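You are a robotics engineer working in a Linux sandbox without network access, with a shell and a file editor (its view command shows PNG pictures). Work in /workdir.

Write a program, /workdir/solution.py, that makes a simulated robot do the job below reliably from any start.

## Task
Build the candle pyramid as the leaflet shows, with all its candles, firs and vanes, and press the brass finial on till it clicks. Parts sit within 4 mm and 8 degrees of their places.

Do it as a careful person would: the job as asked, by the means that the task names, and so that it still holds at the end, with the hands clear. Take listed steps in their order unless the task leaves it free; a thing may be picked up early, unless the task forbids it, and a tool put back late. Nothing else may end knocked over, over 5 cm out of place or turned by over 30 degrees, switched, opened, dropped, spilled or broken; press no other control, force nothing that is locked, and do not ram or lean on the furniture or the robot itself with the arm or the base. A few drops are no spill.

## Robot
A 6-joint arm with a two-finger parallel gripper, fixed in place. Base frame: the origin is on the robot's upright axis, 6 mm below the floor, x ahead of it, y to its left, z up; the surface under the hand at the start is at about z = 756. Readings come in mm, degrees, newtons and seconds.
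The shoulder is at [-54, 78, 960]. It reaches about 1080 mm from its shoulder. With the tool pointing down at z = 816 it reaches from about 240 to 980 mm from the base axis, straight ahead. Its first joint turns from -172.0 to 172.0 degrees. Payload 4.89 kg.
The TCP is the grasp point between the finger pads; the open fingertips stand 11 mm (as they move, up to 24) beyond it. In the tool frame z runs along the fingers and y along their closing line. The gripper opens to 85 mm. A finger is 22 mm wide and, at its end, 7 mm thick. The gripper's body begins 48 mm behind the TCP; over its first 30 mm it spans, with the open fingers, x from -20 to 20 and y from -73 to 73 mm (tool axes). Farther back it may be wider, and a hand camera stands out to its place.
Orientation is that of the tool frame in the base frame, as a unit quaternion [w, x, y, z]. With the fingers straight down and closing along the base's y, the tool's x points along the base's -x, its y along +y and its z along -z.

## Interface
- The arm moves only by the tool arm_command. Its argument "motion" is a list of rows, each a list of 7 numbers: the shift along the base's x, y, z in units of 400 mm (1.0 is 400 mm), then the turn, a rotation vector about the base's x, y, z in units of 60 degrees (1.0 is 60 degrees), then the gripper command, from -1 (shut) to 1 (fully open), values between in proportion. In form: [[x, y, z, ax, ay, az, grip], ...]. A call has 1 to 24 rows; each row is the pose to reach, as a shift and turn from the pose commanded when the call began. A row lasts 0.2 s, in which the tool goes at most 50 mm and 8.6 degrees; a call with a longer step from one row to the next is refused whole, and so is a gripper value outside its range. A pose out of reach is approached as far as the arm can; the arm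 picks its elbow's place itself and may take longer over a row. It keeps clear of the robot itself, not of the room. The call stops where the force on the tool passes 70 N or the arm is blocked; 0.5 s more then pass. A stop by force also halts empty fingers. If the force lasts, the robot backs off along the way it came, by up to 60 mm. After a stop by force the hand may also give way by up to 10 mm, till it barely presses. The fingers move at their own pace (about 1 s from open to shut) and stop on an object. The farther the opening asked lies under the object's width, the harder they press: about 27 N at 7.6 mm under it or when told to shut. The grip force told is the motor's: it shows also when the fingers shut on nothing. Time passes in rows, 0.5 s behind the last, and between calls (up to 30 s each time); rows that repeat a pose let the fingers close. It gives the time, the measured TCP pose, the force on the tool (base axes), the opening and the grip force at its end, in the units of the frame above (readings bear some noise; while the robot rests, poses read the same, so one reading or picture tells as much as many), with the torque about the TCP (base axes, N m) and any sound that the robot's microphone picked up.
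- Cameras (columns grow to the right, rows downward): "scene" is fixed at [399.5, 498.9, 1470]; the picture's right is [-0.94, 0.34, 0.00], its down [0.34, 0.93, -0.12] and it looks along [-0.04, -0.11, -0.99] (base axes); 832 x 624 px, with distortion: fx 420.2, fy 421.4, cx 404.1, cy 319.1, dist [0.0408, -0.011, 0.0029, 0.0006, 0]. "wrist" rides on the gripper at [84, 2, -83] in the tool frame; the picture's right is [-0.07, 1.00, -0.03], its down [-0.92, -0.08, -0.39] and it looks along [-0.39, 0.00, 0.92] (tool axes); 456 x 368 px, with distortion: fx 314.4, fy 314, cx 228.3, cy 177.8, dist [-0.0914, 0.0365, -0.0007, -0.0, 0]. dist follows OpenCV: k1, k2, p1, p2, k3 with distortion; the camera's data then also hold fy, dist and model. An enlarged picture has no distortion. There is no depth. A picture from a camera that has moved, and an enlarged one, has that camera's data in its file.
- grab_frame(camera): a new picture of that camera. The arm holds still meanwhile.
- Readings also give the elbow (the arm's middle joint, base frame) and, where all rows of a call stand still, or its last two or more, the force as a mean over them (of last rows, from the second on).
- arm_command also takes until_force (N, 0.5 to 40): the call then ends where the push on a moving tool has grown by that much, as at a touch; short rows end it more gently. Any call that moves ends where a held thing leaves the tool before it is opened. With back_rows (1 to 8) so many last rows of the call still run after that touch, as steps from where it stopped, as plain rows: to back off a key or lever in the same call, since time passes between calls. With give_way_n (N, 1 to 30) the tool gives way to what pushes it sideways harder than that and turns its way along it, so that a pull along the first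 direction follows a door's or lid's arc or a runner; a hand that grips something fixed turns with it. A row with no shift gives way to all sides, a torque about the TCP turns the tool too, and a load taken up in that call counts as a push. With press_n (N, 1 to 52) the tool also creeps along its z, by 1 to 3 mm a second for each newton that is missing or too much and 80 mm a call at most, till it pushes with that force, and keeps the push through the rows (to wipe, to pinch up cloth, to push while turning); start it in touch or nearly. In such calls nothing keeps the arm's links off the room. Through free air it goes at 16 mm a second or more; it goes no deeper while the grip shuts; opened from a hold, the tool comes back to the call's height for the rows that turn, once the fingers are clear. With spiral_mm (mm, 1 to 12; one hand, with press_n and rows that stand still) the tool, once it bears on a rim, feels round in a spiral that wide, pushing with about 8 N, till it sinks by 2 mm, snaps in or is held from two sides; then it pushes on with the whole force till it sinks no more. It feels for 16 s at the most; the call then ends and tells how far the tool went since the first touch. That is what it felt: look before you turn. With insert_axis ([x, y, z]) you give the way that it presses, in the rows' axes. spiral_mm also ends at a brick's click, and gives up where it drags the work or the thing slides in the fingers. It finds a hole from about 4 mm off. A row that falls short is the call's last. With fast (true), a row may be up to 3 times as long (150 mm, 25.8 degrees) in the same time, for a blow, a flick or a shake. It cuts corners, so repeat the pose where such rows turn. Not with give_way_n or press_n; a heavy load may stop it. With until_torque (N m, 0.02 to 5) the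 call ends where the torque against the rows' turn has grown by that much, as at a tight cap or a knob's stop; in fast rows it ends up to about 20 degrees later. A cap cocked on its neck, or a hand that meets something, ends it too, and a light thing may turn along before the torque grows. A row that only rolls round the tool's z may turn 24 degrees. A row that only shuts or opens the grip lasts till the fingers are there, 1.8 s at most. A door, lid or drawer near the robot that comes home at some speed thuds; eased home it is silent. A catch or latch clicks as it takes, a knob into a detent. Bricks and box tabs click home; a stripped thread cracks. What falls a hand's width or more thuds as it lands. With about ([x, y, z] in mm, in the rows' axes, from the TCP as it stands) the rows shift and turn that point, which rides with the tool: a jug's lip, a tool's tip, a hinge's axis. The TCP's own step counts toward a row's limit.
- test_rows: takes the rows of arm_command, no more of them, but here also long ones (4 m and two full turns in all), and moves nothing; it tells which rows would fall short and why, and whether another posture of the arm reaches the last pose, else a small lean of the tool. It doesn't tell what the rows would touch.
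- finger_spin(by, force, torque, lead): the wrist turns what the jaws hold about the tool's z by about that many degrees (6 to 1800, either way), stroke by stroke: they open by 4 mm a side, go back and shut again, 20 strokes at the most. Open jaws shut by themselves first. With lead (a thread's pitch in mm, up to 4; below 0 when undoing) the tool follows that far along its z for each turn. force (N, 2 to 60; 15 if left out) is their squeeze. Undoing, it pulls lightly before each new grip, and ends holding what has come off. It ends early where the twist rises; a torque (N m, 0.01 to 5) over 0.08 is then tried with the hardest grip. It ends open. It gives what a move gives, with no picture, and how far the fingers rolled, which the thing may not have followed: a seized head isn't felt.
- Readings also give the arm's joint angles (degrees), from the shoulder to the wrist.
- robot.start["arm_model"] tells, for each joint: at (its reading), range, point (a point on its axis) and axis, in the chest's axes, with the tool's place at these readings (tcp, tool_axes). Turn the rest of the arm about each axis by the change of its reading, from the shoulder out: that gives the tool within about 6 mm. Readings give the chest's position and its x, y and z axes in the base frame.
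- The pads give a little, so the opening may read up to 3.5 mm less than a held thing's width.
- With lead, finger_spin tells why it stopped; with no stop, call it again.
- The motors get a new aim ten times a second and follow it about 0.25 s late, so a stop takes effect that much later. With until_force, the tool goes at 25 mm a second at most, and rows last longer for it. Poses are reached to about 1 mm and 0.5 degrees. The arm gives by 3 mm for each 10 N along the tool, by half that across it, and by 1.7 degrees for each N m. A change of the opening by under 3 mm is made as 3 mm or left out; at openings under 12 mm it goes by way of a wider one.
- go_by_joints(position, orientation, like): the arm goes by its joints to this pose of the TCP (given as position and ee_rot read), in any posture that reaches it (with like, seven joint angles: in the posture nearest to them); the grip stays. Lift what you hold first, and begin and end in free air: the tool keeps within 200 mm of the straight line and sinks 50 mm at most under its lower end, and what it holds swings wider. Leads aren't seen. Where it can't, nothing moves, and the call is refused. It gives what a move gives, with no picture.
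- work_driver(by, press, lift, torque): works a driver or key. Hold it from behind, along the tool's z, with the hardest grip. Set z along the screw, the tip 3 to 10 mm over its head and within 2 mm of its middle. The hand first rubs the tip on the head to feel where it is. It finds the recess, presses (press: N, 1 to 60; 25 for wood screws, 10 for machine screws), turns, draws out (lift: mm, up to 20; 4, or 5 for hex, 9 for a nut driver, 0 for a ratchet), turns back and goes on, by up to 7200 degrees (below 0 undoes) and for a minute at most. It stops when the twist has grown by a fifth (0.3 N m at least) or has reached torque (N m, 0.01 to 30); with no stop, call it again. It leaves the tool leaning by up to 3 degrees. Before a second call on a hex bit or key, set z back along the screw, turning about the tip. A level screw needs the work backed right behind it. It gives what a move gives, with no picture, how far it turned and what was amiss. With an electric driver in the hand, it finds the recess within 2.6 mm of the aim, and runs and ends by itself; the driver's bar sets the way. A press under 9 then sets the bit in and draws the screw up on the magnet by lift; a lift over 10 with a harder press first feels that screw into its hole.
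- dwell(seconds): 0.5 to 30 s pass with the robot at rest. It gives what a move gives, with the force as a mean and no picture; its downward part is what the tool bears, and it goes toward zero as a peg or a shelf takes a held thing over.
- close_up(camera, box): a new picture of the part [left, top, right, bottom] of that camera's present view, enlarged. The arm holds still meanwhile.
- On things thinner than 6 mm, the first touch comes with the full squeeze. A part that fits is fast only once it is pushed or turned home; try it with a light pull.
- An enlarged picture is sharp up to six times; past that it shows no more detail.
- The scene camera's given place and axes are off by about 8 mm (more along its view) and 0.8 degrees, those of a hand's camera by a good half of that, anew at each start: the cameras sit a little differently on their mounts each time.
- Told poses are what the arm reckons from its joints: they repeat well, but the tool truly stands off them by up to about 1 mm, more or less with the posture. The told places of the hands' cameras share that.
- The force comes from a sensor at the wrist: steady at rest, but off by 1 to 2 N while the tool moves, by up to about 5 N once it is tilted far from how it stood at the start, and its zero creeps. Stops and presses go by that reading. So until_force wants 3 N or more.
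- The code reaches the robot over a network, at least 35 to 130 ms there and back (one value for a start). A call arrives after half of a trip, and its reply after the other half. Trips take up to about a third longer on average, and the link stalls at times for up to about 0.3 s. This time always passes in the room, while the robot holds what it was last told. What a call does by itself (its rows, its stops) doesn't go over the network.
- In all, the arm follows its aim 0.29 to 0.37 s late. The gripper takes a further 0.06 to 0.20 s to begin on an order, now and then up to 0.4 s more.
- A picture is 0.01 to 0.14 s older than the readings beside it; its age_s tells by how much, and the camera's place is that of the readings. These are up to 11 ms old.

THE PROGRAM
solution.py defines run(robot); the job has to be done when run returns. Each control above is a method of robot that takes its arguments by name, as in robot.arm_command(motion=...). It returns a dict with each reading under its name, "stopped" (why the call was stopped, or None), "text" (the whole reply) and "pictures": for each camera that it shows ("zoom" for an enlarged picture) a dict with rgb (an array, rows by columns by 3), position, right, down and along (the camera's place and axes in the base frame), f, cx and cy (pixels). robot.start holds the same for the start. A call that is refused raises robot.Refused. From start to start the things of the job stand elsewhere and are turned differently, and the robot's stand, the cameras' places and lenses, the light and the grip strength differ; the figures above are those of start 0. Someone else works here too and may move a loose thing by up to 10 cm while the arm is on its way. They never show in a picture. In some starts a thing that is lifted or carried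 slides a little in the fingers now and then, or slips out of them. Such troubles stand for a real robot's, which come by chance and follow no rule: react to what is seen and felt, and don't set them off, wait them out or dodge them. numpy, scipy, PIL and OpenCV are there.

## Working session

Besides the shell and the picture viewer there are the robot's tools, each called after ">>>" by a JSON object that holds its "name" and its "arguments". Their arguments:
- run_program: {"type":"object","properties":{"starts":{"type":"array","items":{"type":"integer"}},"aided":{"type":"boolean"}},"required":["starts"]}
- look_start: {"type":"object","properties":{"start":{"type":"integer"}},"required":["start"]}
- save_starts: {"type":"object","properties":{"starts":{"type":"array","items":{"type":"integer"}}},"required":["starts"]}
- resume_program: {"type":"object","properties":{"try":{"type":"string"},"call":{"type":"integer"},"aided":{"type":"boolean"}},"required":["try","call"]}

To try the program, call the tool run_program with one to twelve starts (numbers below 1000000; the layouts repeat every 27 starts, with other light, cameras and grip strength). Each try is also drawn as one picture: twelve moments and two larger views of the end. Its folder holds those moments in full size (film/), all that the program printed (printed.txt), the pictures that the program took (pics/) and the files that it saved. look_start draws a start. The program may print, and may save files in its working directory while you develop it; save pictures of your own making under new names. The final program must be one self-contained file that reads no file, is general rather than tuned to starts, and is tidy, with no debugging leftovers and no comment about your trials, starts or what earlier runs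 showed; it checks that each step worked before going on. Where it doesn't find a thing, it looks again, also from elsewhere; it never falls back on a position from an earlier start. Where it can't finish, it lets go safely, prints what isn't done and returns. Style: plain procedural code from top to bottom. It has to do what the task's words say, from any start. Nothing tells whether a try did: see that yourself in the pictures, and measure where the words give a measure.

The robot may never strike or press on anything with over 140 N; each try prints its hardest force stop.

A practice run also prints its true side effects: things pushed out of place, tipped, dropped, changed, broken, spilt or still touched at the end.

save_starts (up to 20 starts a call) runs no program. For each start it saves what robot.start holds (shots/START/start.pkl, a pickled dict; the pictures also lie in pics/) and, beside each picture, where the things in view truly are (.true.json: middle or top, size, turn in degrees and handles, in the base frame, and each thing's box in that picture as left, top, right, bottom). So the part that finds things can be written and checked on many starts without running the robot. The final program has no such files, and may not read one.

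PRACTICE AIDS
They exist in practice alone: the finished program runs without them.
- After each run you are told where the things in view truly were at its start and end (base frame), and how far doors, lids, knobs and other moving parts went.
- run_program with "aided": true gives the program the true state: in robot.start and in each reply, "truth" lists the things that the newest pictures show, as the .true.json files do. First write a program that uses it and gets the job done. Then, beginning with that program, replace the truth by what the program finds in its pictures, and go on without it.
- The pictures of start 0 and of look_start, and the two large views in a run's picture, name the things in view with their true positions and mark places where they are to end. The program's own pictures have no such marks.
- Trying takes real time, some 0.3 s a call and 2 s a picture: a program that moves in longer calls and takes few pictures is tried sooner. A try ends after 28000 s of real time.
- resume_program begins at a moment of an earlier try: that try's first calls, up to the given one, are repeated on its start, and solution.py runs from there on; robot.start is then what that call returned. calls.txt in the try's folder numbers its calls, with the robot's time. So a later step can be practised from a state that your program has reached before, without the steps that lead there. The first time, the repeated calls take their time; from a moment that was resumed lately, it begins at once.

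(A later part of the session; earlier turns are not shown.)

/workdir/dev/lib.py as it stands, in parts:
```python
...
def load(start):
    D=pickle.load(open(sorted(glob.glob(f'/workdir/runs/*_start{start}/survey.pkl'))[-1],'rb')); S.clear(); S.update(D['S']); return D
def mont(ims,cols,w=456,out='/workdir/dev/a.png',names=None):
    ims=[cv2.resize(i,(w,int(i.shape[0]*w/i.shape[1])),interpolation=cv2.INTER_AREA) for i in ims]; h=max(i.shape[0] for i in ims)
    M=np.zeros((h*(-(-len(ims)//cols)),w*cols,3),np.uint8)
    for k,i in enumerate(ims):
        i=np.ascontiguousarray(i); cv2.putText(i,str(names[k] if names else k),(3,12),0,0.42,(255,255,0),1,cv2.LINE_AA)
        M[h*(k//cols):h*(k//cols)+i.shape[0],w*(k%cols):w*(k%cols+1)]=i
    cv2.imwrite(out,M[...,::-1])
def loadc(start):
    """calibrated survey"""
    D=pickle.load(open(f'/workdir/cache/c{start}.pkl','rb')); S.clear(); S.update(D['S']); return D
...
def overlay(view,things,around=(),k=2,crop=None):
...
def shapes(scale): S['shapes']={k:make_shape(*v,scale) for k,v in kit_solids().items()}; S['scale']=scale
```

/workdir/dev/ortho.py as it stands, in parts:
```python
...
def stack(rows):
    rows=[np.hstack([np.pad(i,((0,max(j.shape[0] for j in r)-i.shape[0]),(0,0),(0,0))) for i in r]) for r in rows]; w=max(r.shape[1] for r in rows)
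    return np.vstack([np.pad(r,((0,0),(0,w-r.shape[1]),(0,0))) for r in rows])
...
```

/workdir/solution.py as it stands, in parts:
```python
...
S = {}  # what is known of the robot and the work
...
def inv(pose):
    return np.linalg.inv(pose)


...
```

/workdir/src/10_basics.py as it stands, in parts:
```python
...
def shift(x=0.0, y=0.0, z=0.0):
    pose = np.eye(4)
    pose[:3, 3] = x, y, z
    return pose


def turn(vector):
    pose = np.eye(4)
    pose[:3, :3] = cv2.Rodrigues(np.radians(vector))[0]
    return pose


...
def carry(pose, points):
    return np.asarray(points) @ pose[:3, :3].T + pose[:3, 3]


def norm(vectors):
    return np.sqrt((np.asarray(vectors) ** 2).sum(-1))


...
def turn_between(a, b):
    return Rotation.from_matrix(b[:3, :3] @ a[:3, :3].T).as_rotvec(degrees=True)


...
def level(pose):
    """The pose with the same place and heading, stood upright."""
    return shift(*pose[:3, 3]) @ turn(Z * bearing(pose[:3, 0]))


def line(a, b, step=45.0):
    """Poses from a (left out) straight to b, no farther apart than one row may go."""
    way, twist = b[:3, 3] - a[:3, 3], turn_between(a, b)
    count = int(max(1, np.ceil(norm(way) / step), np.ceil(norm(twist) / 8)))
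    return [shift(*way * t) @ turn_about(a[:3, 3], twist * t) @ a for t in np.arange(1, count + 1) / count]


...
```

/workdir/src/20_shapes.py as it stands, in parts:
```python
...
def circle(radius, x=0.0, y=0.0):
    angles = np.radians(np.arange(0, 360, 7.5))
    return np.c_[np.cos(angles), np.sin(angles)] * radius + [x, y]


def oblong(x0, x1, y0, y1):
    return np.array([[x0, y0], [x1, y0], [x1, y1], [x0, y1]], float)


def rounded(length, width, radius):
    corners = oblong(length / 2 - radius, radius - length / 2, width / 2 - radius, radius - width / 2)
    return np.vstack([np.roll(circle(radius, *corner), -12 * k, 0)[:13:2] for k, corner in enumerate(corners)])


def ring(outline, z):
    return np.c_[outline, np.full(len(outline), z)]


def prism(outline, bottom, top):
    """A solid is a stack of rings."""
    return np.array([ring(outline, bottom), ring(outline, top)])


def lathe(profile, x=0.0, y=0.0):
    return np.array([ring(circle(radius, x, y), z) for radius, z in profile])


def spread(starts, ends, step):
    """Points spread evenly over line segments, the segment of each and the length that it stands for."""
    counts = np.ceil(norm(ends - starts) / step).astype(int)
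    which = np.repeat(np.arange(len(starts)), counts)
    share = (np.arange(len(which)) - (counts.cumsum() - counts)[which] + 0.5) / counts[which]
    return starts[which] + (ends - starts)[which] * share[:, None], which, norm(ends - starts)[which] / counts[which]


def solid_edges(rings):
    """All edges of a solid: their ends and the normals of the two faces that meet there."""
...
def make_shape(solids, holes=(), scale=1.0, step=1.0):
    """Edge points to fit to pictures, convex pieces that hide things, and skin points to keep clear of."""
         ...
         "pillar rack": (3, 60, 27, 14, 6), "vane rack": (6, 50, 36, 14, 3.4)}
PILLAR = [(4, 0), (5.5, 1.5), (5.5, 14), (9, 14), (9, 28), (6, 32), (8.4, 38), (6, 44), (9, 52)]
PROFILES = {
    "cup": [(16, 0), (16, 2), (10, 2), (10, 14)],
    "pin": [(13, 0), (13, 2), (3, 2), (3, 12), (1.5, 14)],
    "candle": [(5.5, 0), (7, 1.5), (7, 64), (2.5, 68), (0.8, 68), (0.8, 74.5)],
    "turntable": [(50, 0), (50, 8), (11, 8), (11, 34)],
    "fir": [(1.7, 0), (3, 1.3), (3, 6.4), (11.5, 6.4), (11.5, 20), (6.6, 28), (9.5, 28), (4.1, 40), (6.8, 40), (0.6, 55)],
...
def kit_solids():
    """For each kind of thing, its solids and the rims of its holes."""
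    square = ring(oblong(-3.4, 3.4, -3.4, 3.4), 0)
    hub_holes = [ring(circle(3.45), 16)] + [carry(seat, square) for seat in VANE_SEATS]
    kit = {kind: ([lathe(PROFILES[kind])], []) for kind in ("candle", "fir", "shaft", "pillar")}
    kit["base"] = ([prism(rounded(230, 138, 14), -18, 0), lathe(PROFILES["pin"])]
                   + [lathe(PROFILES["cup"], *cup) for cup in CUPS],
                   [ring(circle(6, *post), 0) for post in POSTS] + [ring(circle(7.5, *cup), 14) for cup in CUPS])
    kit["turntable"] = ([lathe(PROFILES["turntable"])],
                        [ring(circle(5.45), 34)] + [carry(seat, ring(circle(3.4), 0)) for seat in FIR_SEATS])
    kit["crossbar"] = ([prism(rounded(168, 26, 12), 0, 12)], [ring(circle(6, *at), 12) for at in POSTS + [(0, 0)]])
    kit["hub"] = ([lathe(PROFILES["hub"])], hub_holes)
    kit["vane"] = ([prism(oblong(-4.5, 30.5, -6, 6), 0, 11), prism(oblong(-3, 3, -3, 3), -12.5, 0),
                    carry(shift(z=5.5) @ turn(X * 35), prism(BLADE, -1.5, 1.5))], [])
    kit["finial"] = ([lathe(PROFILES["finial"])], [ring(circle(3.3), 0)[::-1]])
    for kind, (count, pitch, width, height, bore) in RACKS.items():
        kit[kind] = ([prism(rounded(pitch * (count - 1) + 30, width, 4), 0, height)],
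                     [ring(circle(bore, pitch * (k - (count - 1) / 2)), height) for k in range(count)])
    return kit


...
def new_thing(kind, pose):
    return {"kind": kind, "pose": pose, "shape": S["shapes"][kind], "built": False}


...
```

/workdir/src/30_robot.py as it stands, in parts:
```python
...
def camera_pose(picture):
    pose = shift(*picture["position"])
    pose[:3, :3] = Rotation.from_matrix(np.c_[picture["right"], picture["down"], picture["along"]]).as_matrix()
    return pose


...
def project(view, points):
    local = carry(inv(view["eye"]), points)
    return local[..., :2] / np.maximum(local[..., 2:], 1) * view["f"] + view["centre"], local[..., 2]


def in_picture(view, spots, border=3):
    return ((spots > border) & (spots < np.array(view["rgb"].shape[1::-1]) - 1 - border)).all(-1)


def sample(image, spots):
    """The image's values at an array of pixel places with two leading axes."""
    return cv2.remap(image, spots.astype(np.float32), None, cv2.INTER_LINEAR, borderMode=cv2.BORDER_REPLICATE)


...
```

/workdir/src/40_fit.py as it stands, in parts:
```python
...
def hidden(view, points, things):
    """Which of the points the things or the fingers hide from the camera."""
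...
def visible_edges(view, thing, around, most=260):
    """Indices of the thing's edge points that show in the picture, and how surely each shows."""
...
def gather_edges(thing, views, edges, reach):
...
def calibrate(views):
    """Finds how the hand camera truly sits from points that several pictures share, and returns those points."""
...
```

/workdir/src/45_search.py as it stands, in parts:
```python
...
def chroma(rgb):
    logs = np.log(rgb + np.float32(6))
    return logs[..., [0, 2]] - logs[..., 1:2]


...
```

```bash
cd /workdir && cat > dev/dims.py <<'EOF'
"""refine(builder, params, cases): cases = dict(pose, views, scale, slack, around)"""
def edge_ends(solids,holes):
    return np.vstack([solid_edges(s)[:,:2] for s in solids]+[np.stack([r,np.roll(r,-1,0)],1) for r in holes])
def refine(build,P,cases,fixed=(),tols=(2,1.5,1,.7,.5,.5,.4),sig=1.0):
    names=[k for k in P if k not in fixed]; P=dict(P); P0=dict(P)
    for tol in tols:
        E=edge_ends(*build(**P)); dE=np.array([(edge_ends(*build(**{**P,k:P[k]+.01}))-E)/.01 for k in names])
        n=len(names); H=np.eye(n)/sig**2; g=np.array([P0[k]-P[k] for k in names],float)/sig**2*0.1; sh={}
        for c in cases:
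            s=c['scale']
            if s not in sh: sh[s]=make_shape(*build(**P),s,c.get('step',1.))
            pts,which,_=spread(E[:,0]*s,E[:,1]*s,c.get('step',1.)); share=(norm(pts-E[which,0]*s)/norm(E[which,1]-E[which,0])/s)
            t=fit(dict(pose=c['pose'],shape=sh[s]),c['views'],c.get('slack',(5,5,5,8,8,8)),max(tol,1),frame=level(c['pose']),around=c.get('around',())); c['pose']=t['pose']; c['thing']=t
            A=np.zeros((n+6,n+6)); b=np.zeros(n+6); sl=c.get('slack',(5,5,5,8,8,8)); A[n:,n:]=np.diag(1/np.maximum(np.r_[sl[:3],np.radians(sl[3:])],1e-5)**2)
            for v in c['views']:
                ch,tr=visible_edges(v,t,c.get('around',()))
                if len(ch)<6: continue
                p,tr,nm,off,cl,px=gather_edges(t,[v],[(ch,tr)],1.6*tol)
                m=cl/(1+(off/np.hypot(.6*tol,.7*px)[:,None])**2/2)**2; k=m.argmax(1); r=np.arange(len(p)); w=tr*m[r,k]/(.15**2+(.7*px)**2)
                d=(dE[:,which[ch],0]*(1-share[ch,None])+dE[:,which[ch],1]*share[ch,None])*s
                J=np.c_[np.einsum('knj,nj->nk',d,nm@t['pose'][:3,:3]),nm,np.cross(p-t['pose'][:3,3],nm)]
                A+=J.T*w@J; b+=J.T*w@off[r,k]
            K=A[:n,n:]@np.linalg.inv(A[n:,n:]); H+=A[:n,:n]-K@A[n:,:n]; g+=b[:n]-K@b[n:]
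        for k,d in zip(names,np.linalg.solve(H,g)): P[k]+=1.4*d
    print({k:round(float(v),2) for k,v in P.items()},'sup %.2f'%np.mean([c['thing']['support'] for c in cases]))
    return P
def prof_builder(prof,holes=lambda **k:[],extra={}):
    rs=sorted({r for r,z in prof}); zs=sorted({z for r,z in prof}-{0})
    P={**{f'r{r}':r for r in rs},**{f'z{z}':z for z in zs},**extra}
    return (lambda **k:([lathe([(k[f'r{r}'],k.get(f'z{z}',0)) for r,z in prof])],holes(**k))),P
NAMES={'red pyramid candle':'candle','white turntable':'turntable','green peg fir':'fir','pyramid shaft':'shaft','turned pillar':'pillar','pyramid crossbar':'crossbar','vane hub':'hub','pyramid vane':'vane','brass finial':'finial'}
def truths(D):
    out=[]
    for T in D['truth']:
        for t in T or []:
            if not any(o['name']==t['name'] and norm(np.array(o['middle'])-t['middle'])<5 for o in out): out.append(t)
    return out
def old_views(run,idx,mount=None):
    D=pickle.load(open(glob.glob(f'/workdir/runs/{run:03d}_*/log.pkl')[0],'rb')); M=np.eye(4); M[:3,:3]=Rotation.from_matrix(D['cR']).as_matrix(); M[:3,3]=D['cp']; S['told mount']=M; V=[]
    for i in idx:
        p=D['log'][i]; T=camera_pose(p)@inv(M); V.append(dict(rgb=p['rgb'],f=p['f'],centre=np.array([p['cx'],p['cy']]),tool=T,eye=T@(M if mount is None else mount),width=p['read']['grip_width']))
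    return V
EOF
export OMP_NUM_THREADS=1; python3 - <<'EOF'
exec(open('dev/lib.py').read()); exec(open('dev/dims.py').read())
D=loadc(108); print(D['truth'][0][0]); print({t['name']:t.get('size') for T in D['truth'] for t in T})
cases=[]
for s in (108,110,113,117,120,124,130):
    D=loadc(s); cases.append(dict(pose=D['base'],views=D['B'],scale=D['scale']))
def build(L,W,R,H,cx,cy,px,pr,dr,dh,cr,ch,ci,wr,wh,nr,nh,nr2,nh2):
    C=[(cx*a,cy*b) for a in(1,-1) for b in (1,-1)]
    return ([prism(rounded(L,W,R),-H,0),lathe([(wr,0),(wr,wh),(nr,wh),(nr,nh),(nr2,nh2)])]+[lathe([(dr,0),(dr,dh),(cr,dh),(cr,ch)],*c) for c in C],[ring(circle(pr,px*a),0) for a in(1,-1)]+[ring(circle(ci,*c),ch) for c in C])
P=refine(build,dict(L=230,W=138,R=14,H=16,cx=94,cy=48,px=68,pr=6,dr=16,dh=2,cr=10,ch=14,ci=7.5,wr=13,wh=3,nr=3,nh=12,nr2=1.5,nh2=14),cases,fixed=['L'])
mont([overlay(c['views'][k],[c['thing']]) for c in cases[:1] for k in (2,3)],2,912)
EOF
```

```text
{'name': 'red pyramid candle', 'centre': [730.0, 247.0, 799.0], 'size': [13.0, 13.0, 70.0], 'yaw': -13.0, 'tilt': 0, 'foot_top_z': [764.0, 834.0]}
{'red pyramid candle': [13.0, 13.0, 70.0], 'white turntable': [94.0, 94.0, 32.0], 'green peg fir': [22.0, 22.0, 52.0], 'pyramid shaft': [14.0, 14.0, 135.0], 'turned pillar': [17.0, 17.0, 121.0], 'pyramid crossbar': [158.0, 24.0, 11.0], 'vane hub': [60.0, 60.0, 15.0], 'pyramid vane': [93.0, 34.0, 27.0]}
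{'L': 230.0, 'W': 138.17, 'R': 16.38, 'H': 15.53, 'cx': 94.11, 'cy': 48.05, 'px': 68.08, 'pr': 5.69, 'dr': 15.97, 'dh': 0.35, 'cr': 9.82, 'ch': 14.25, 'ci': 7.2, 'wr': 12.5, 'wh': 2.82, 'nr': 1.98, 'nh': 12.51, 'nr2': 1.89, 'nh2': 15.01} sup 0.75
```

View /workdir/dev/a.png

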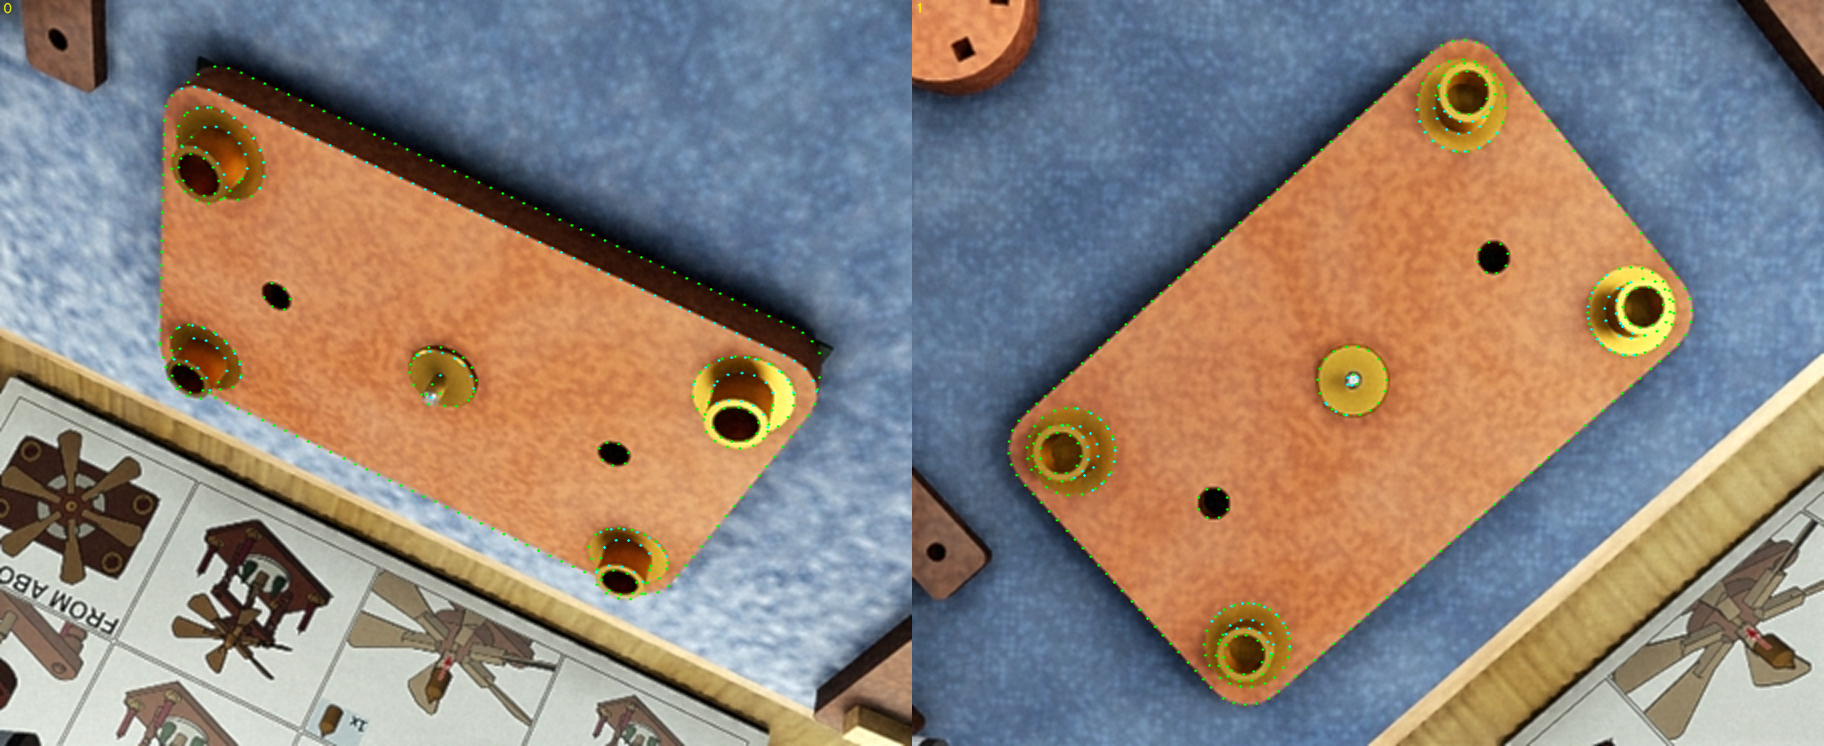

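```bash
cd /workdir && sed -i "s/o\['middle'\])-t\['middle'\]/o['centre'])-t['centre']/" dev/dims.py && python3 - <<'EOF'
p='src/20_shapes.py'; s=open(p).read()
s=s.replace('"cup": [(16, 0), (16, 2), (10, 2), (10, 14)]','"cup": [(16, 0), (16, 0.6), (9.8, 0.6), (9.8, 14.1)]').replace('"pin": [(13, 0), (13, 2), (3, 2), (3, 12), (1.5, 14)]','"pin": [(12.7, 0), (12.7, 3), (3, 3), (3, 13.6), (1.8, 15)]')
s=s.replace('rounded(230, 138, 14), -18, 0','rounded(230, 138, 16), -17, 0').replace('circle(6, *post)','circle(5.8, *post)').replace('circle(7.5, *cup), 14)','circle(7.3, *cup), 14.1)')
open(p,'w').write(s)
EOF
export OMP_NUM_THREADS=1; cat > dev/t_dims.py <<'EOF'
exec(open('dev/lib.py').read()); exec(open('dev/dims.py').read())
V=old_views(5,range(1,24,2)); calibrate(V); M=S['mount']; shapes(.94)
pose=shift(558,445,780.7)@turn(Z*-12.5); b=fit(new_thing('base',pose),V,frame=pose,growth=.05); sc=float(norm(b['pose'][:3,0])*.94); print(sc,b['pose'][:3,3]); shapes(sc)
ims=[]
def go(kind,at,idx,build=None,P=None,slack=(5,5,5,3,3,0),fixed=(),rack=0):
    if build is None: build,P=prof_builder(PROFILES[kind])
    ar=[dict(pose=shift(*at[:2,3],763.7),shape=make_shape([prism(oblong(-13,13,-13,13),0,rack)]))] if rack else []
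    c=dict(pose=at,views=old_views(5,idx,M),scale=sc,slack=slack,around=ar); print(kind,end=' '); refine(build,P,[c],fixed); print('   ',c['pose'][:3,3],turn_between(level(c['pose']),c['pose']))
    ims.extend(overlay(v,[c['thing']],ar) for v in (c['views'][0],c['views'][-1]))
go('candle',shift(730,247,763.7),[24,25,26],slack=(5,5,0,3,3,0),rack=12)
go('fir',shift(778,179,756.2),[30,31,32],slack=(5,5,0,3,3,0))
go('shaft',shift(799,231,763.7),[36,33,34,35,37,38,39,40,41,42,44,43],slack=(5,5,0,3,3,0),rack=12)
def pb(r0,r1,r2,r3,r4,z0,z1,z2,z3,z4,z5,z6,L):
    h=[(r0,0),(r1,z0),(r1,z1),(r2,z1),(r2,z2),(r3,z3),(r4,z4),(r3,z5),(r2,z6)]; return [lathe(h+[(r,L-z) for r,z in h[::-1]])],[]
go('pillar',shift(804,359,763.7),[48,45,46,49,50,51,52,53,54,55,56,47],pb,dict(r0=4,r1=5.5,r2=9,r3=6,r4=8.4,z0=1.5,z1=14,z2=28,z3=32,z4=38,z5=44,z6=52,L=129),slack=(5,5,0,3,3,0))
go('turntable',shift(416,277,763.7)@turn(Z*-107),[27,28,29],*prof_builder(PROFILES['turntable'],lambda **k:[ring(circle(k['b']),k['z34'])]+[carry(turn(Z*a),ring(circle(k['h'],k['R']),k['z8'])) for a in (0,120,240)],dict(b=5.45,h=3.4,R=35)),slack=(5,5,0,3,3,5))
go('hub',shift(535,257,763.7)@turn(Z*120),[57,58,59],*prof_builder(PROFILES['hub'],lambda **k:[ring(circle(k['b']),k['z16'])]+[carry(turn(Z*a)@shift(k['R']),ring(oblong(-1,1,-1,1)*k['h'],k['z16'])) for a in range(0,360,60)],dict(b=3.45,h=3.4,R=23)),slack=(5,5,0,3,3,5))
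def vb(x0,x1,w,h,zc,a,t,bx0,by0,bx1,by1,bx2,by2,bx3,by3):
    H=[(bx0,-by0),(bx1,-by1),(bx2,-by2),(bx3,-by3)]; B=np.array(H+[(x,-y) for x,y in H[::-1]])
    return [prism(oblong(x0,x1,-w,w),0,h),prism(oblong(-3,3,-3,3),-12.5,0),carry(shift(z=zc)@turn(X*a*3),prism(B,-t,t))],[]
for sg in (1,-1):
  go('vane',shift(284,342,776.5)@turn(Z*167)@shift(-42)@turn(Y*3.5),[60,62,63,61],vb,dict(x0=-4.5,x1=30.5,w=6,h=11,zc=5.5,a=sg*35/3,t=1.5,bx0=20.5,by0=7.5,bx1=79,by1=19,bx2=86,by2=16,bx3=93.5,by3=3),slack=(5,5,5,6,6,5),fixed=['x0'])
mont(ims,6,320)
EOF
python3 dev/t_dims.py
```

```text
0.9400759924178763 [557.94 445.03 780.77]
candle {'r0.8': 0.41, 'r2.5': 0.58, 'r5.5': 5.5, 'r7': 6.96, 'z1.5': 1.5, 'z64': 64.11, 'z68': 66.85, 'z74.5': 73.38} sup 0.55
    [730.72 246.94 763.7 ] [ 0.01 -0.4   0.  ]
fir {'r0.6': 0.48, 'r1.7': 1.72, 'r3': 3.35, 'r4.1': 4.02, 'r6.6': 6.52, 'r6.8': 6.86, 'r9.5': 9.55, 'r11.5': 11.52, 'z1.3': 1.21, 'z6.4': 7.14, 'z20': 19.0, 'z28': 28.22, 'z40': 40.27, 'z55': 55.2} sup 0.61
    [778.47 179.28 756.2 ] [-0.03 -0.38 -0.  ]
shaft {'r2': 2.26, 'r3': 3.03, 'r3.5': 3.5, 'r4': 4.99, 'r5': 5.03, 'r7.5': 7.51, 'z1.5': 1.5, 'z48': 47.8, 'z50': 50.25, 'z70': 70.29, 'z72': 72.38, 'z114.6': 115.05, 'z115.6': 115.23, 'z143': 142.49, 'z144': 143.44} sup 0.71
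    [799.51 231.75 763.7 ] [ 0.07 -0.16  0.  ]
pillar {'r0': 4.17, 'r1': 5.48, 'r2': 9.37, 'r3': 6.11, 'r4': 8.4, 'z0': 1.34, 'z1': 14.66, 'z2': 28.83, 'z3': 32.95, 'z4': 38.86, 'z5': 44.78, 'z6': 56.04, 'L': 129.84} sup 0.53
    [804.65 359.65 763.7 ] [ 0.21 -0.04  0.  ]
turntable {'r11': 10.47, 'r50': 50.01, 'z8': 8.4, 'z34': 34.45, 'b': 5.11, 'h': 3.23, 'R': 35.01} sup 0.82
    [416.96 277.13 763.7 ] [-0.07 -0.27 -0.  ]
hub {'r32': 31.77, 'z16': 16.38, 'b': 3.35, 'h': 3.33, 'R': 22.95} sup 0.78
    [535.49 257.52 763.7 ] [ 0.   -0.17  0.  ]
vane {'x0': -4.5, 'x1': 30.05, 'w': 5.8, 'h': 10.38, 'zc': 5.14, 'a': 9.16, 't': 1.05, 'bx0': 20.28, 'by0': 8.02, 'bx1': 81.83, 'by1': 19.99, 'bx2': 87.58, 'by2': 17.2, 'bx3': 93.4, 'by3': 2.6} sup 0.80
    [325.42 333.35 779.35] [-0.94 -3.91 -0.  ]
vane {'x0': -4.5, 'x1': 29.99, 'w': 5.83, 'h': 10.38, 'zc': 4.61, 'a': -15.57, 't': 0.01, 'bx0': 20.87, 'by0': 7.55, 'bx1': 79.08, 'by1': 17.01, 'bx2': 83.97, 'by2': 14.41, 'bx3': 93.5, 'by3': 2.47} sup 0.53
    [325.39 333.5  779.39] [-0.42 -3.24  0.01]
```

View /workdir/dev/a.png

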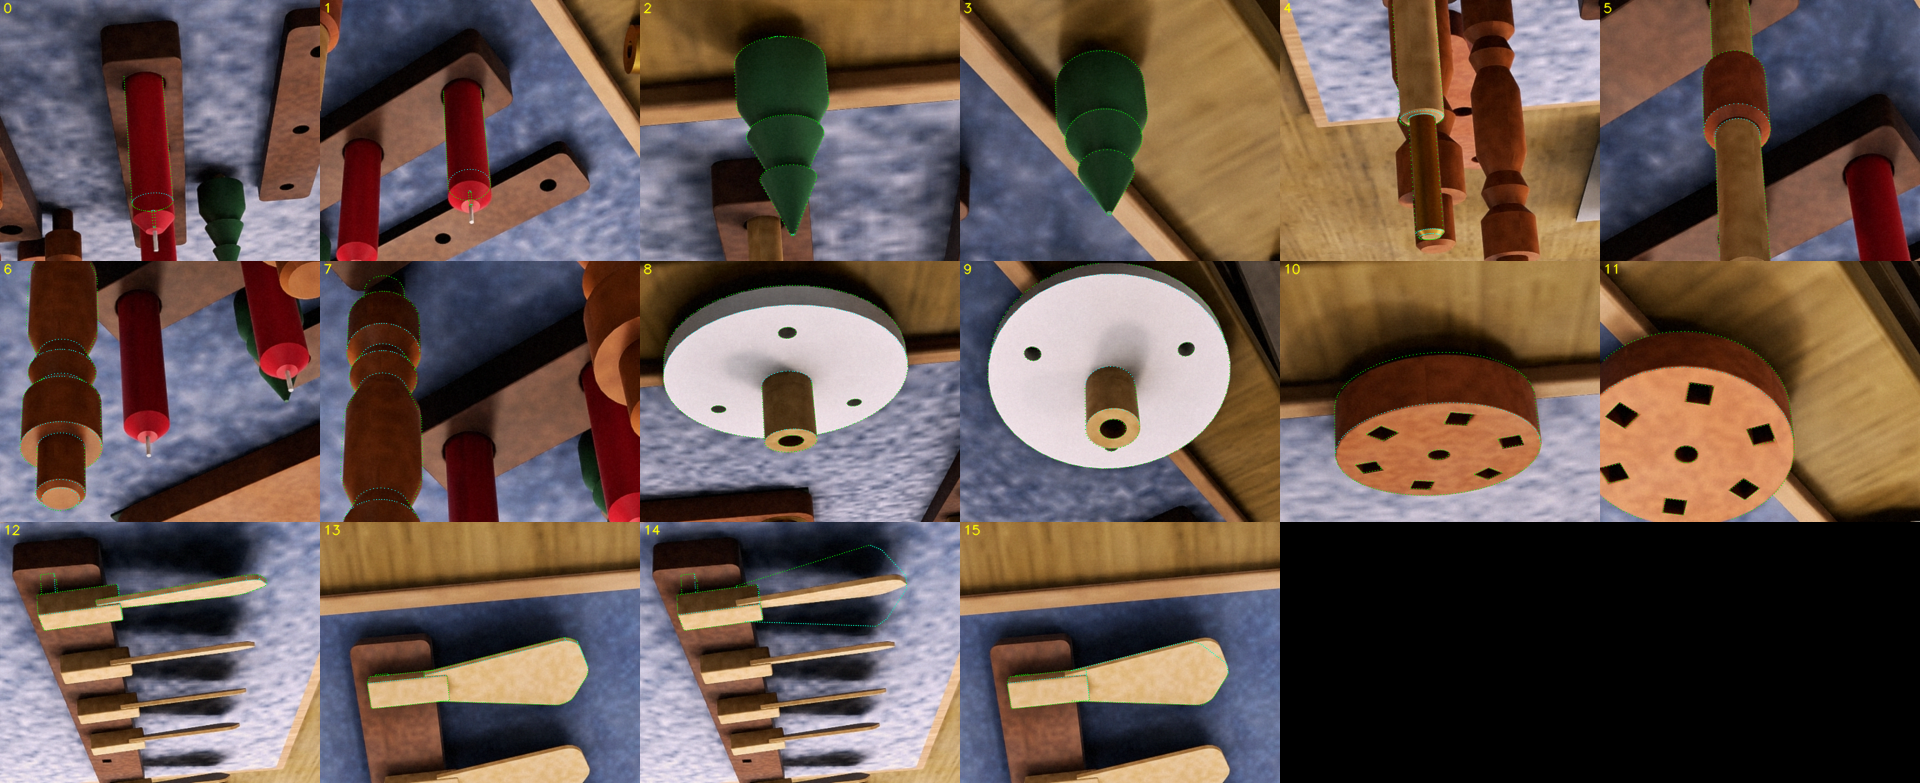

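```bash
cd /workdir && python3 - <<'EOF'
import re
p='src/20_shapes.py'; s=open(p).read()
a=s.index('PILLAR ='); b=s.index('ROUND =')
s=s[:a]+'''PILLAR = [(4.1, 0), (5.5, 1.4), (5.5, 14.3), (9.3, 14.3), (9.3, 28.5), (6.1, 32.6), (8.4, 38.5), (6.1, 44.5), (9.3, 55.6)]
PROFILES = {
    "cup": [(16, 0), (16, 0.6), (9.8, 0.6), (9.8, 14.1)],
    "pin": [(12.7, 0), (12.7, 3), (3, 3), (3, 13.6), (1.8, 15)],
    "candle": [(5.5, 0), (7, 1.5), (7, 70), (2, 74), (0.7, 74), (0.7, 81)],
    "turntable": [(50, 0), (50, 8), (10.5, 8), (10.5, 34)],
    "fir": [(1.7, 0), (3, 1.3), (3, 6.8), (11.5, 6.8), (11.5, 18.7), (6.5, 28), (9.5, 28), (4, 40), (6.8, 40), (0.5, 55)],
    "shaft": [(3.5, 0), (5, 1.5), (5, 47.6), (7.5, 50), (7.5, 70), (5, 72), (5, 115), (3, 115), (3, 142.1), (2.2, 143.1)],
    "pillar": PILLAR + [(radius, 129.3 - z) for radius, z in PILLAR[::-1]],
    "hub": [(31.8, 0), (31.8, 16)],
    "finial": [(9, 0), (9, 22), (4, 27), (0.6, 37)],
}
BLADE = [(20.3, 8), (81.8, 20), (87.6, 17.2), (93.4, 2.6)]
'''+s[b:]
s=s.replace('''[prism(oblong(-4.5, 30.5, -6, 6), 0, 11), prism(oblong(-3, 3, -3, 3), -12.5, 0),
                    carry(shift(z=5.5) @ turn(X * 35), prism(BLADE, -1.5, 1.5))]''','''[prism(oblong(-4.5, 30, -5.8, 5.8), 0, 10.4), prism(oblong(-3, 3, -3, 3), -13, 0),
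                    carry(shift(z=5.2) @ turn(X * 27.5), prism([(x, -y) for x, y in BLADE] + BLADE[::-1], -1.1, 1.1))]''')
s=s.replace('circle(5.45)','circle(5.15)').replace('ring(circle(3.4), 0)','ring(circle(3.25), 0)').replace('circle(3.45)','circle(3.35)').replace('oblong(-3.4, 3.4, -3.4, 3.4)','oblong(-1, 1, -1, 1) * 3.33')
open(p,'w').write(s)
EOF
export OMP_NUM_THREADS=1; python3 - <<'EOF'
exec(open('dev/lib.py').read())
ims=[]
for s in (114,126,115,124):
    D=loadc(s); sc=D['scale']; G=level(D['base'])@shift(z=-17.8*sc)
    u,v=np.meshgrid(np.arange(-480,480),np.arange(310,-300,-1)); P=carry(G,np.dstack([u*sc,v*sc,0*u+10*sc])); acc=[]
    for w in D['V']:
        p=project(w,P)[0]; im=sample(w['rgb'],p).astype(np.float32); im[~in_picture(w,p)|((p[...,1]>215)&(abs(p[...,0]-228)>60))]=np.nan; acc.append(im)
    import warnings; warnings.simplefilter('ignore')
    im=np.nan_to_num(np.nanmedian(acc,0)).astype(np.uint8).copy()
    for k in range(-400,500,100): cv2.line(im,(480+k,0),(480+k,610),(255,255,255),1); 
    for k in range(-200,400,100): cv2.line(im,(0,310-k),(960,310-k),(255,255,255),1)
    ims.append(im)
mont(ims,2,960)
EOF
```

```text
(no output)
```

View /workdir/dev/a.png

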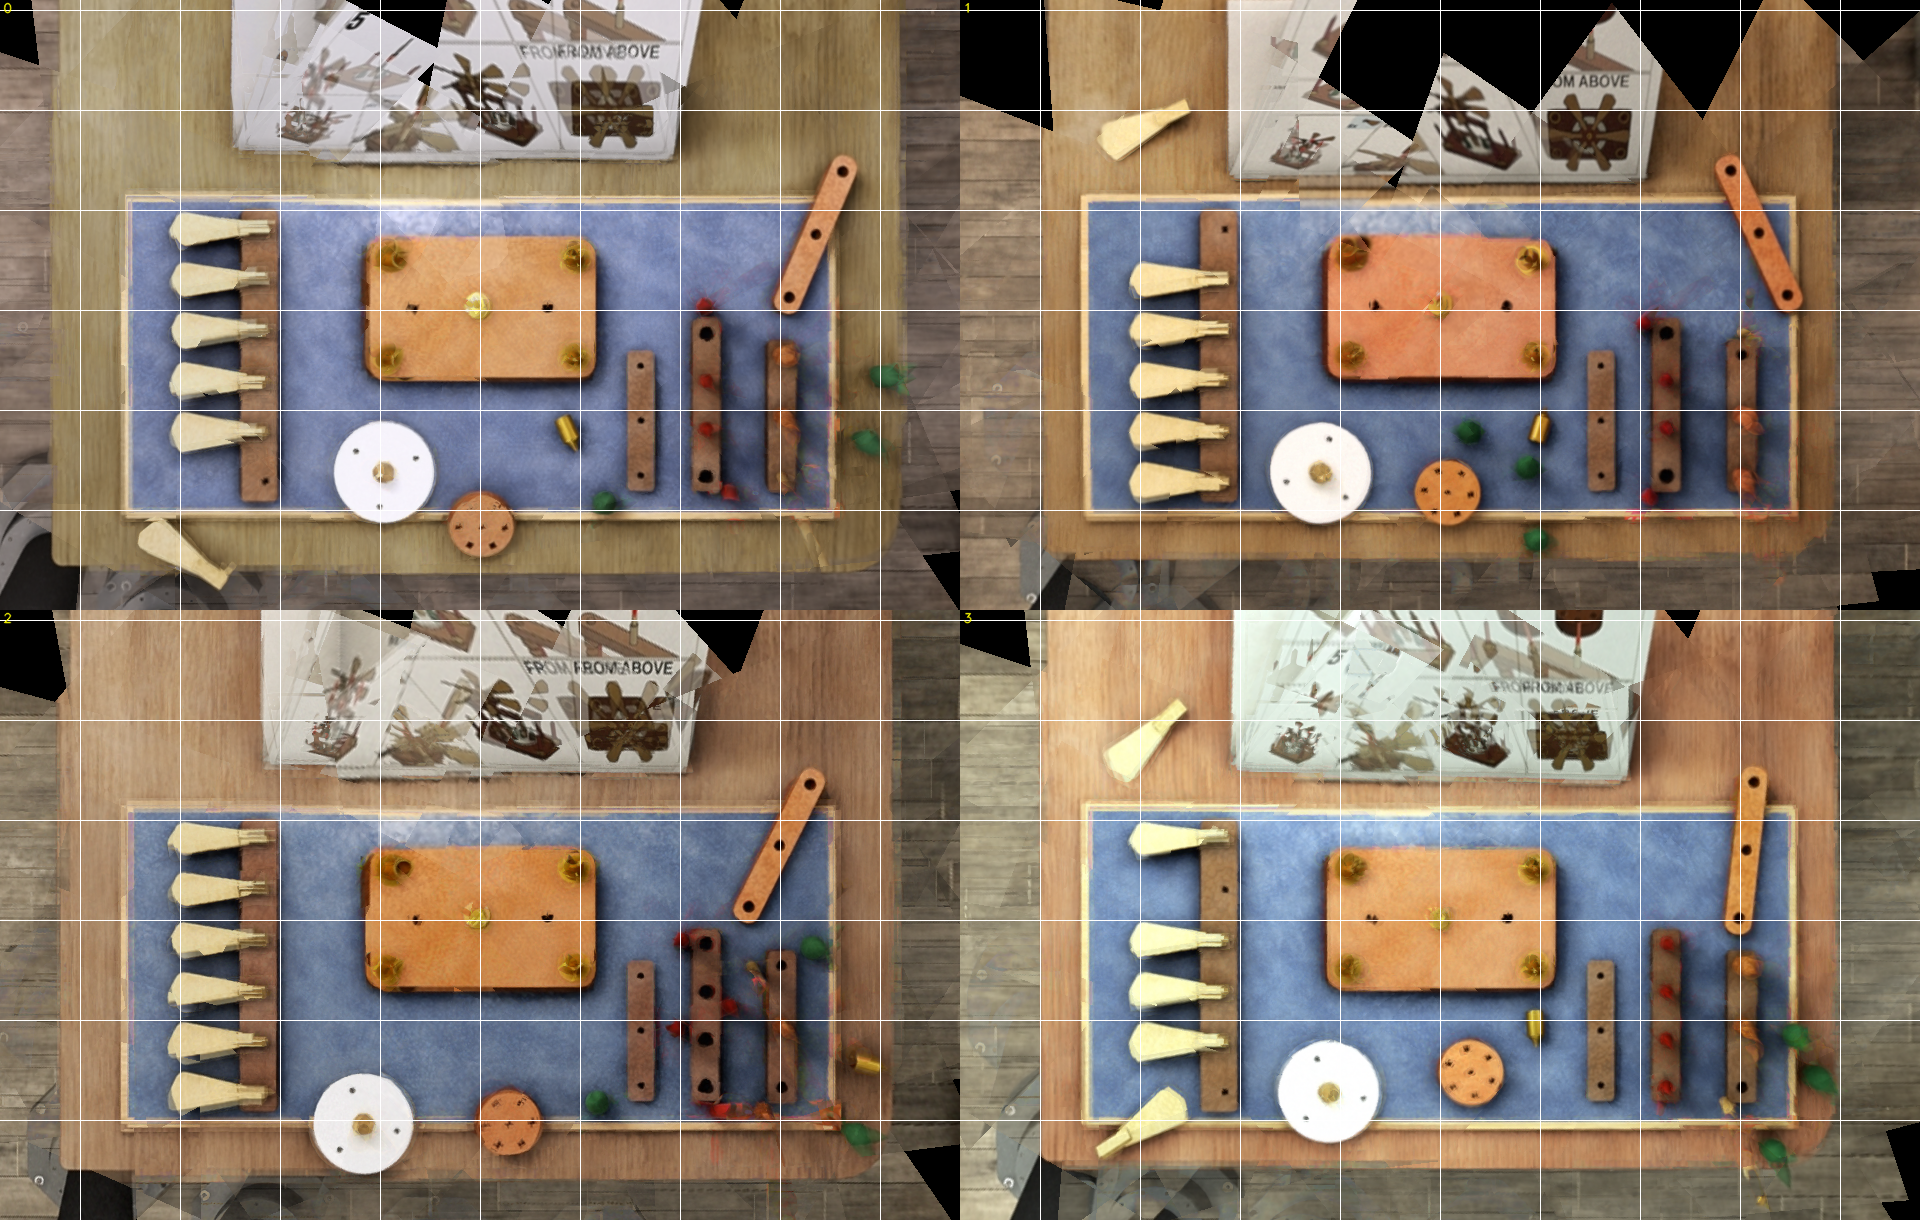

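```bash
cd /workdir && export OMP_NUM_THREADS=1; python3 - <<'EOF'
exec(open('dev/lib.py').read()); exec(open('dev/dims.py').read())
DD=[loadc(s) for s in (114,126,115,124,130,108)]
def cs(at,slack=(5,5,0,0,0,2)): return [dict(pose=level(D['base'])@shift(*np.array(at[:3])*D['scale'])@turn(Z*at[3]),views=D['V']+D['B'],scale=D['scale'],slack=slack) for D in DD]
def rel(C): print('   ',np.array([carry(inv(level(D['base'])),c['pose'][:3,3])/D['scale'] for c,D in zip(C,DD)]).round(1).tolist())
for at,n,p,L,W,H,b,o in (((-220,-46),6,50,290,36,16,3.4,-4),((161,-110),3,55,140,26,7,3.3,0),((226,-95),4,47,171,27,12,7.3,0),((301,-106),3,60,150,28,13,5.8,0)):
    C=cs((*at,-17.8,90)); refine(lambda p,L,W,H,b,o:([prism(rounded(L,W,4),0,H)],[ring(circle(b,p*(k-(n-1)/2),o),H) for k in range(n)]),dict(p=p,L=L,W=W,H=H,b=b,o=o),C); rel(C)
C=cs((0,-46,-17.8,0),(5,5,3,1,1,2)); [c.update(step=4.) for c in C]; refine(lambda L,W,H,b:([prism(oblong(-L,L,-W,W),-H,0)],[ring(oblong(b-L,L-b,b-W,W-b),0)]),dict(L=355,W=160,H=8,b=6),C); rel(C)
C=[]
for D in DD:
    t=[t for t in truths(D) if 'crossbar' in t['name']][0]; C.append(dict(pose=shift(*t['centre'])@turn(Z*t['yaw'])@shift(z=-5.7),views=D['V'],scale=D['scale']))
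refine(lambda L,W,R,H,a,b:([prism(rounded(L,W,R),0,H)],[ring(circle(r,x),H) for r,x in((a,68),(a,-68),(b,0))]),dict(L=168,W=26,R=11,H=12,a=5.8,b=5.8),C); rel(C)
# colours
import collections; del DD
ST=collections.defaultdict(list)
def med(t,V):
    out=[]
    for v in V:
        sk=t['shape']['skin']; sk=sk[::max(1,len(sk)//150)]; p=carry(t['pose'],sk*[.7,.7,1] if t['kind']!='vane' else sk*[.9,.6,.6]); q=project(v,p)[0]; k=in_picture(v,q)&~hidden(v,p,[])
        if k.any(): out.append(chroma(sample(v['rgb'],q[k][None])[0]))
    return np.vstack(out)
for s in range(108,135):
    D=loadc(s); shapes(D['scale']); A=collections.defaultdict(list)
    for t in truths(D):
        k=NAMES.get(t['name'])
        if k is None or t['tilt']>6: continue
        A[k].append(med(new_thing(k,shift(*t['centre'])@turn(Z*t['yaw'])@shift(*-S['shapes'][k]['middle'])),D['V']))
    A['base']=[med(new_thing('base',D['base']),D['V'])]
    A['mat']=[med(dict(kind='mat',pose=D['base'],shape=dict(skin=ring(rounded(280,180,30)/.7,-17))),D['V'])]
    for k in A: ST[k].append((s,np.vstack(A[k])))
pickle.dump(dict(ST),open('cache/col.pkl','wb'))
M={k:{s:np.median(a,0) for s,a in v} for k,v in ST.items()}
for name,ref in (('none',lambda s:0),('base',lambda s:M['base'][s]),('tt',lambda s:M['turntable'][s]),('mat',lambda s:M['mat'][s]),('b+m',lambda s:(M['base'][s]+M['mat'][s])/2)):
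    print(name,' '.join(f"{k}{np.mean([m-ref(s) for s,m in v.items()],0) if name in ('none','b+m') else ''}{np.std([m-ref(s) for s,m in v.items()],0)}" for k,v in M.items()))
im=np.full((700,800,3),255,np.uint8); col=dict(candle=(255,0,0),turntable=(0,0,0),fir=(0,160,0),shaft=(200,200,0),pillar=(255,120,0),crossbar=(255,0,255),hub=(150,0,150),vane=(0,200,200),base=(120,60,0),mat=(0,0,255))
for x in np.arange(-1,3,.5): cv2.line(im,(int(250+x*200),0),(int(250+x*200),700),(200,200,200),1+int(x==0))
for y in np.arange(-2,1.5,.5): cv2.line(im,(0,int(250-y*200)),(800,int(250-y*200)),(200,200,200),1+int(y==0))
mb=np.mean([(M['base'][s]+M['mat'][s])/2 for s in M['mat']],0); print(mb)
for k,v in ST.items():
    for s,a in v:
        a=a[np.random.randint(0,len(a),100)]-(M['base'][s]+M['mat'][s])/2+mb; im[np.clip(250-a[:,1]*200,0,699).astype(int),np.clip(250+a[:,0]*200,0,799).astype(int)]=col[k]
cv2.imwrite('dev/a.png',im[...,::-1])
EOF
```

```text
{'p': 50.1, 'L': 290.06, 'W': 36.03, 'H': 13.46, 'b': 3.2, 'o': -6.04} sup 0.62
    [[-221.5, -44.9, -17.8], [-221.5, -45.1, -17.8], [-221.6, -45.1, -17.8], [-221.3, -45.1, -17.8], [-221.5, -45.0, -17.8], [-221.6, -44.8, -17.8]]
{'p': 55.19, 'L': 140.14, 'W': 26.13, 'H': 7.65, 'b': 3.17, 'o': 0.05} sup 0.79
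    [[160.3, -110.1, -17.8], [160.4, -109.9, -17.8], [160.4, -110.1, -17.8], [160.4, -110.2, -17.8], [160.1, -110.0, -17.8], [160.4, -110.2, -17.8]]
{'p': 47.04, 'L': 171.08, 'W': 27.84, 'H': 15.37, 'b': 7.41, 'o': -0.05} sup 0.67
    [[225.4, -94.6, -17.8], [225.6, -94.4, -17.8], [225.4, -94.6, -17.8], [225.5, -94.7, -17.8], [225.1, -94.6, -17.8], [225.7, -94.7, -17.8]]
{'p': 60.22, 'L': 149.97, 'W': 27.92, 'H': 13.98, 'b': 5.52, 'o': -0.03} sup 0.58
    [[300.6, -105.2, -17.8], [300.8, -104.9, -17.8], [300.5, -105.2, -17.8], [300.8, -105.3, -17.8], [300.3, -105.1, -17.8], [300.8, -105.2, -17.8]]Traceback (most recent call last):
  File "<stdin>", line 7, in <module>
  File "<string>", line 11, in refine
  File "/workdir/src/20_shapes.py", line 77, in make_shape
    "rim": which >= plain, "planes": np.vstack(planes), "pieces": np.cumsum([0, *map(len, planes[:-1])]),
                                     ~~~~~~~~~^^^^^^^^
    return _nx.concatenate(arrs, 0, dtype=dtype, casting=casting)
           ~~~~~~~~~~~~~~~^^^^^^^^^^^^^^^^^^^^^^^^^^^^^^^^^^^^^^^
ValueError: need at least one array to concatenate
```

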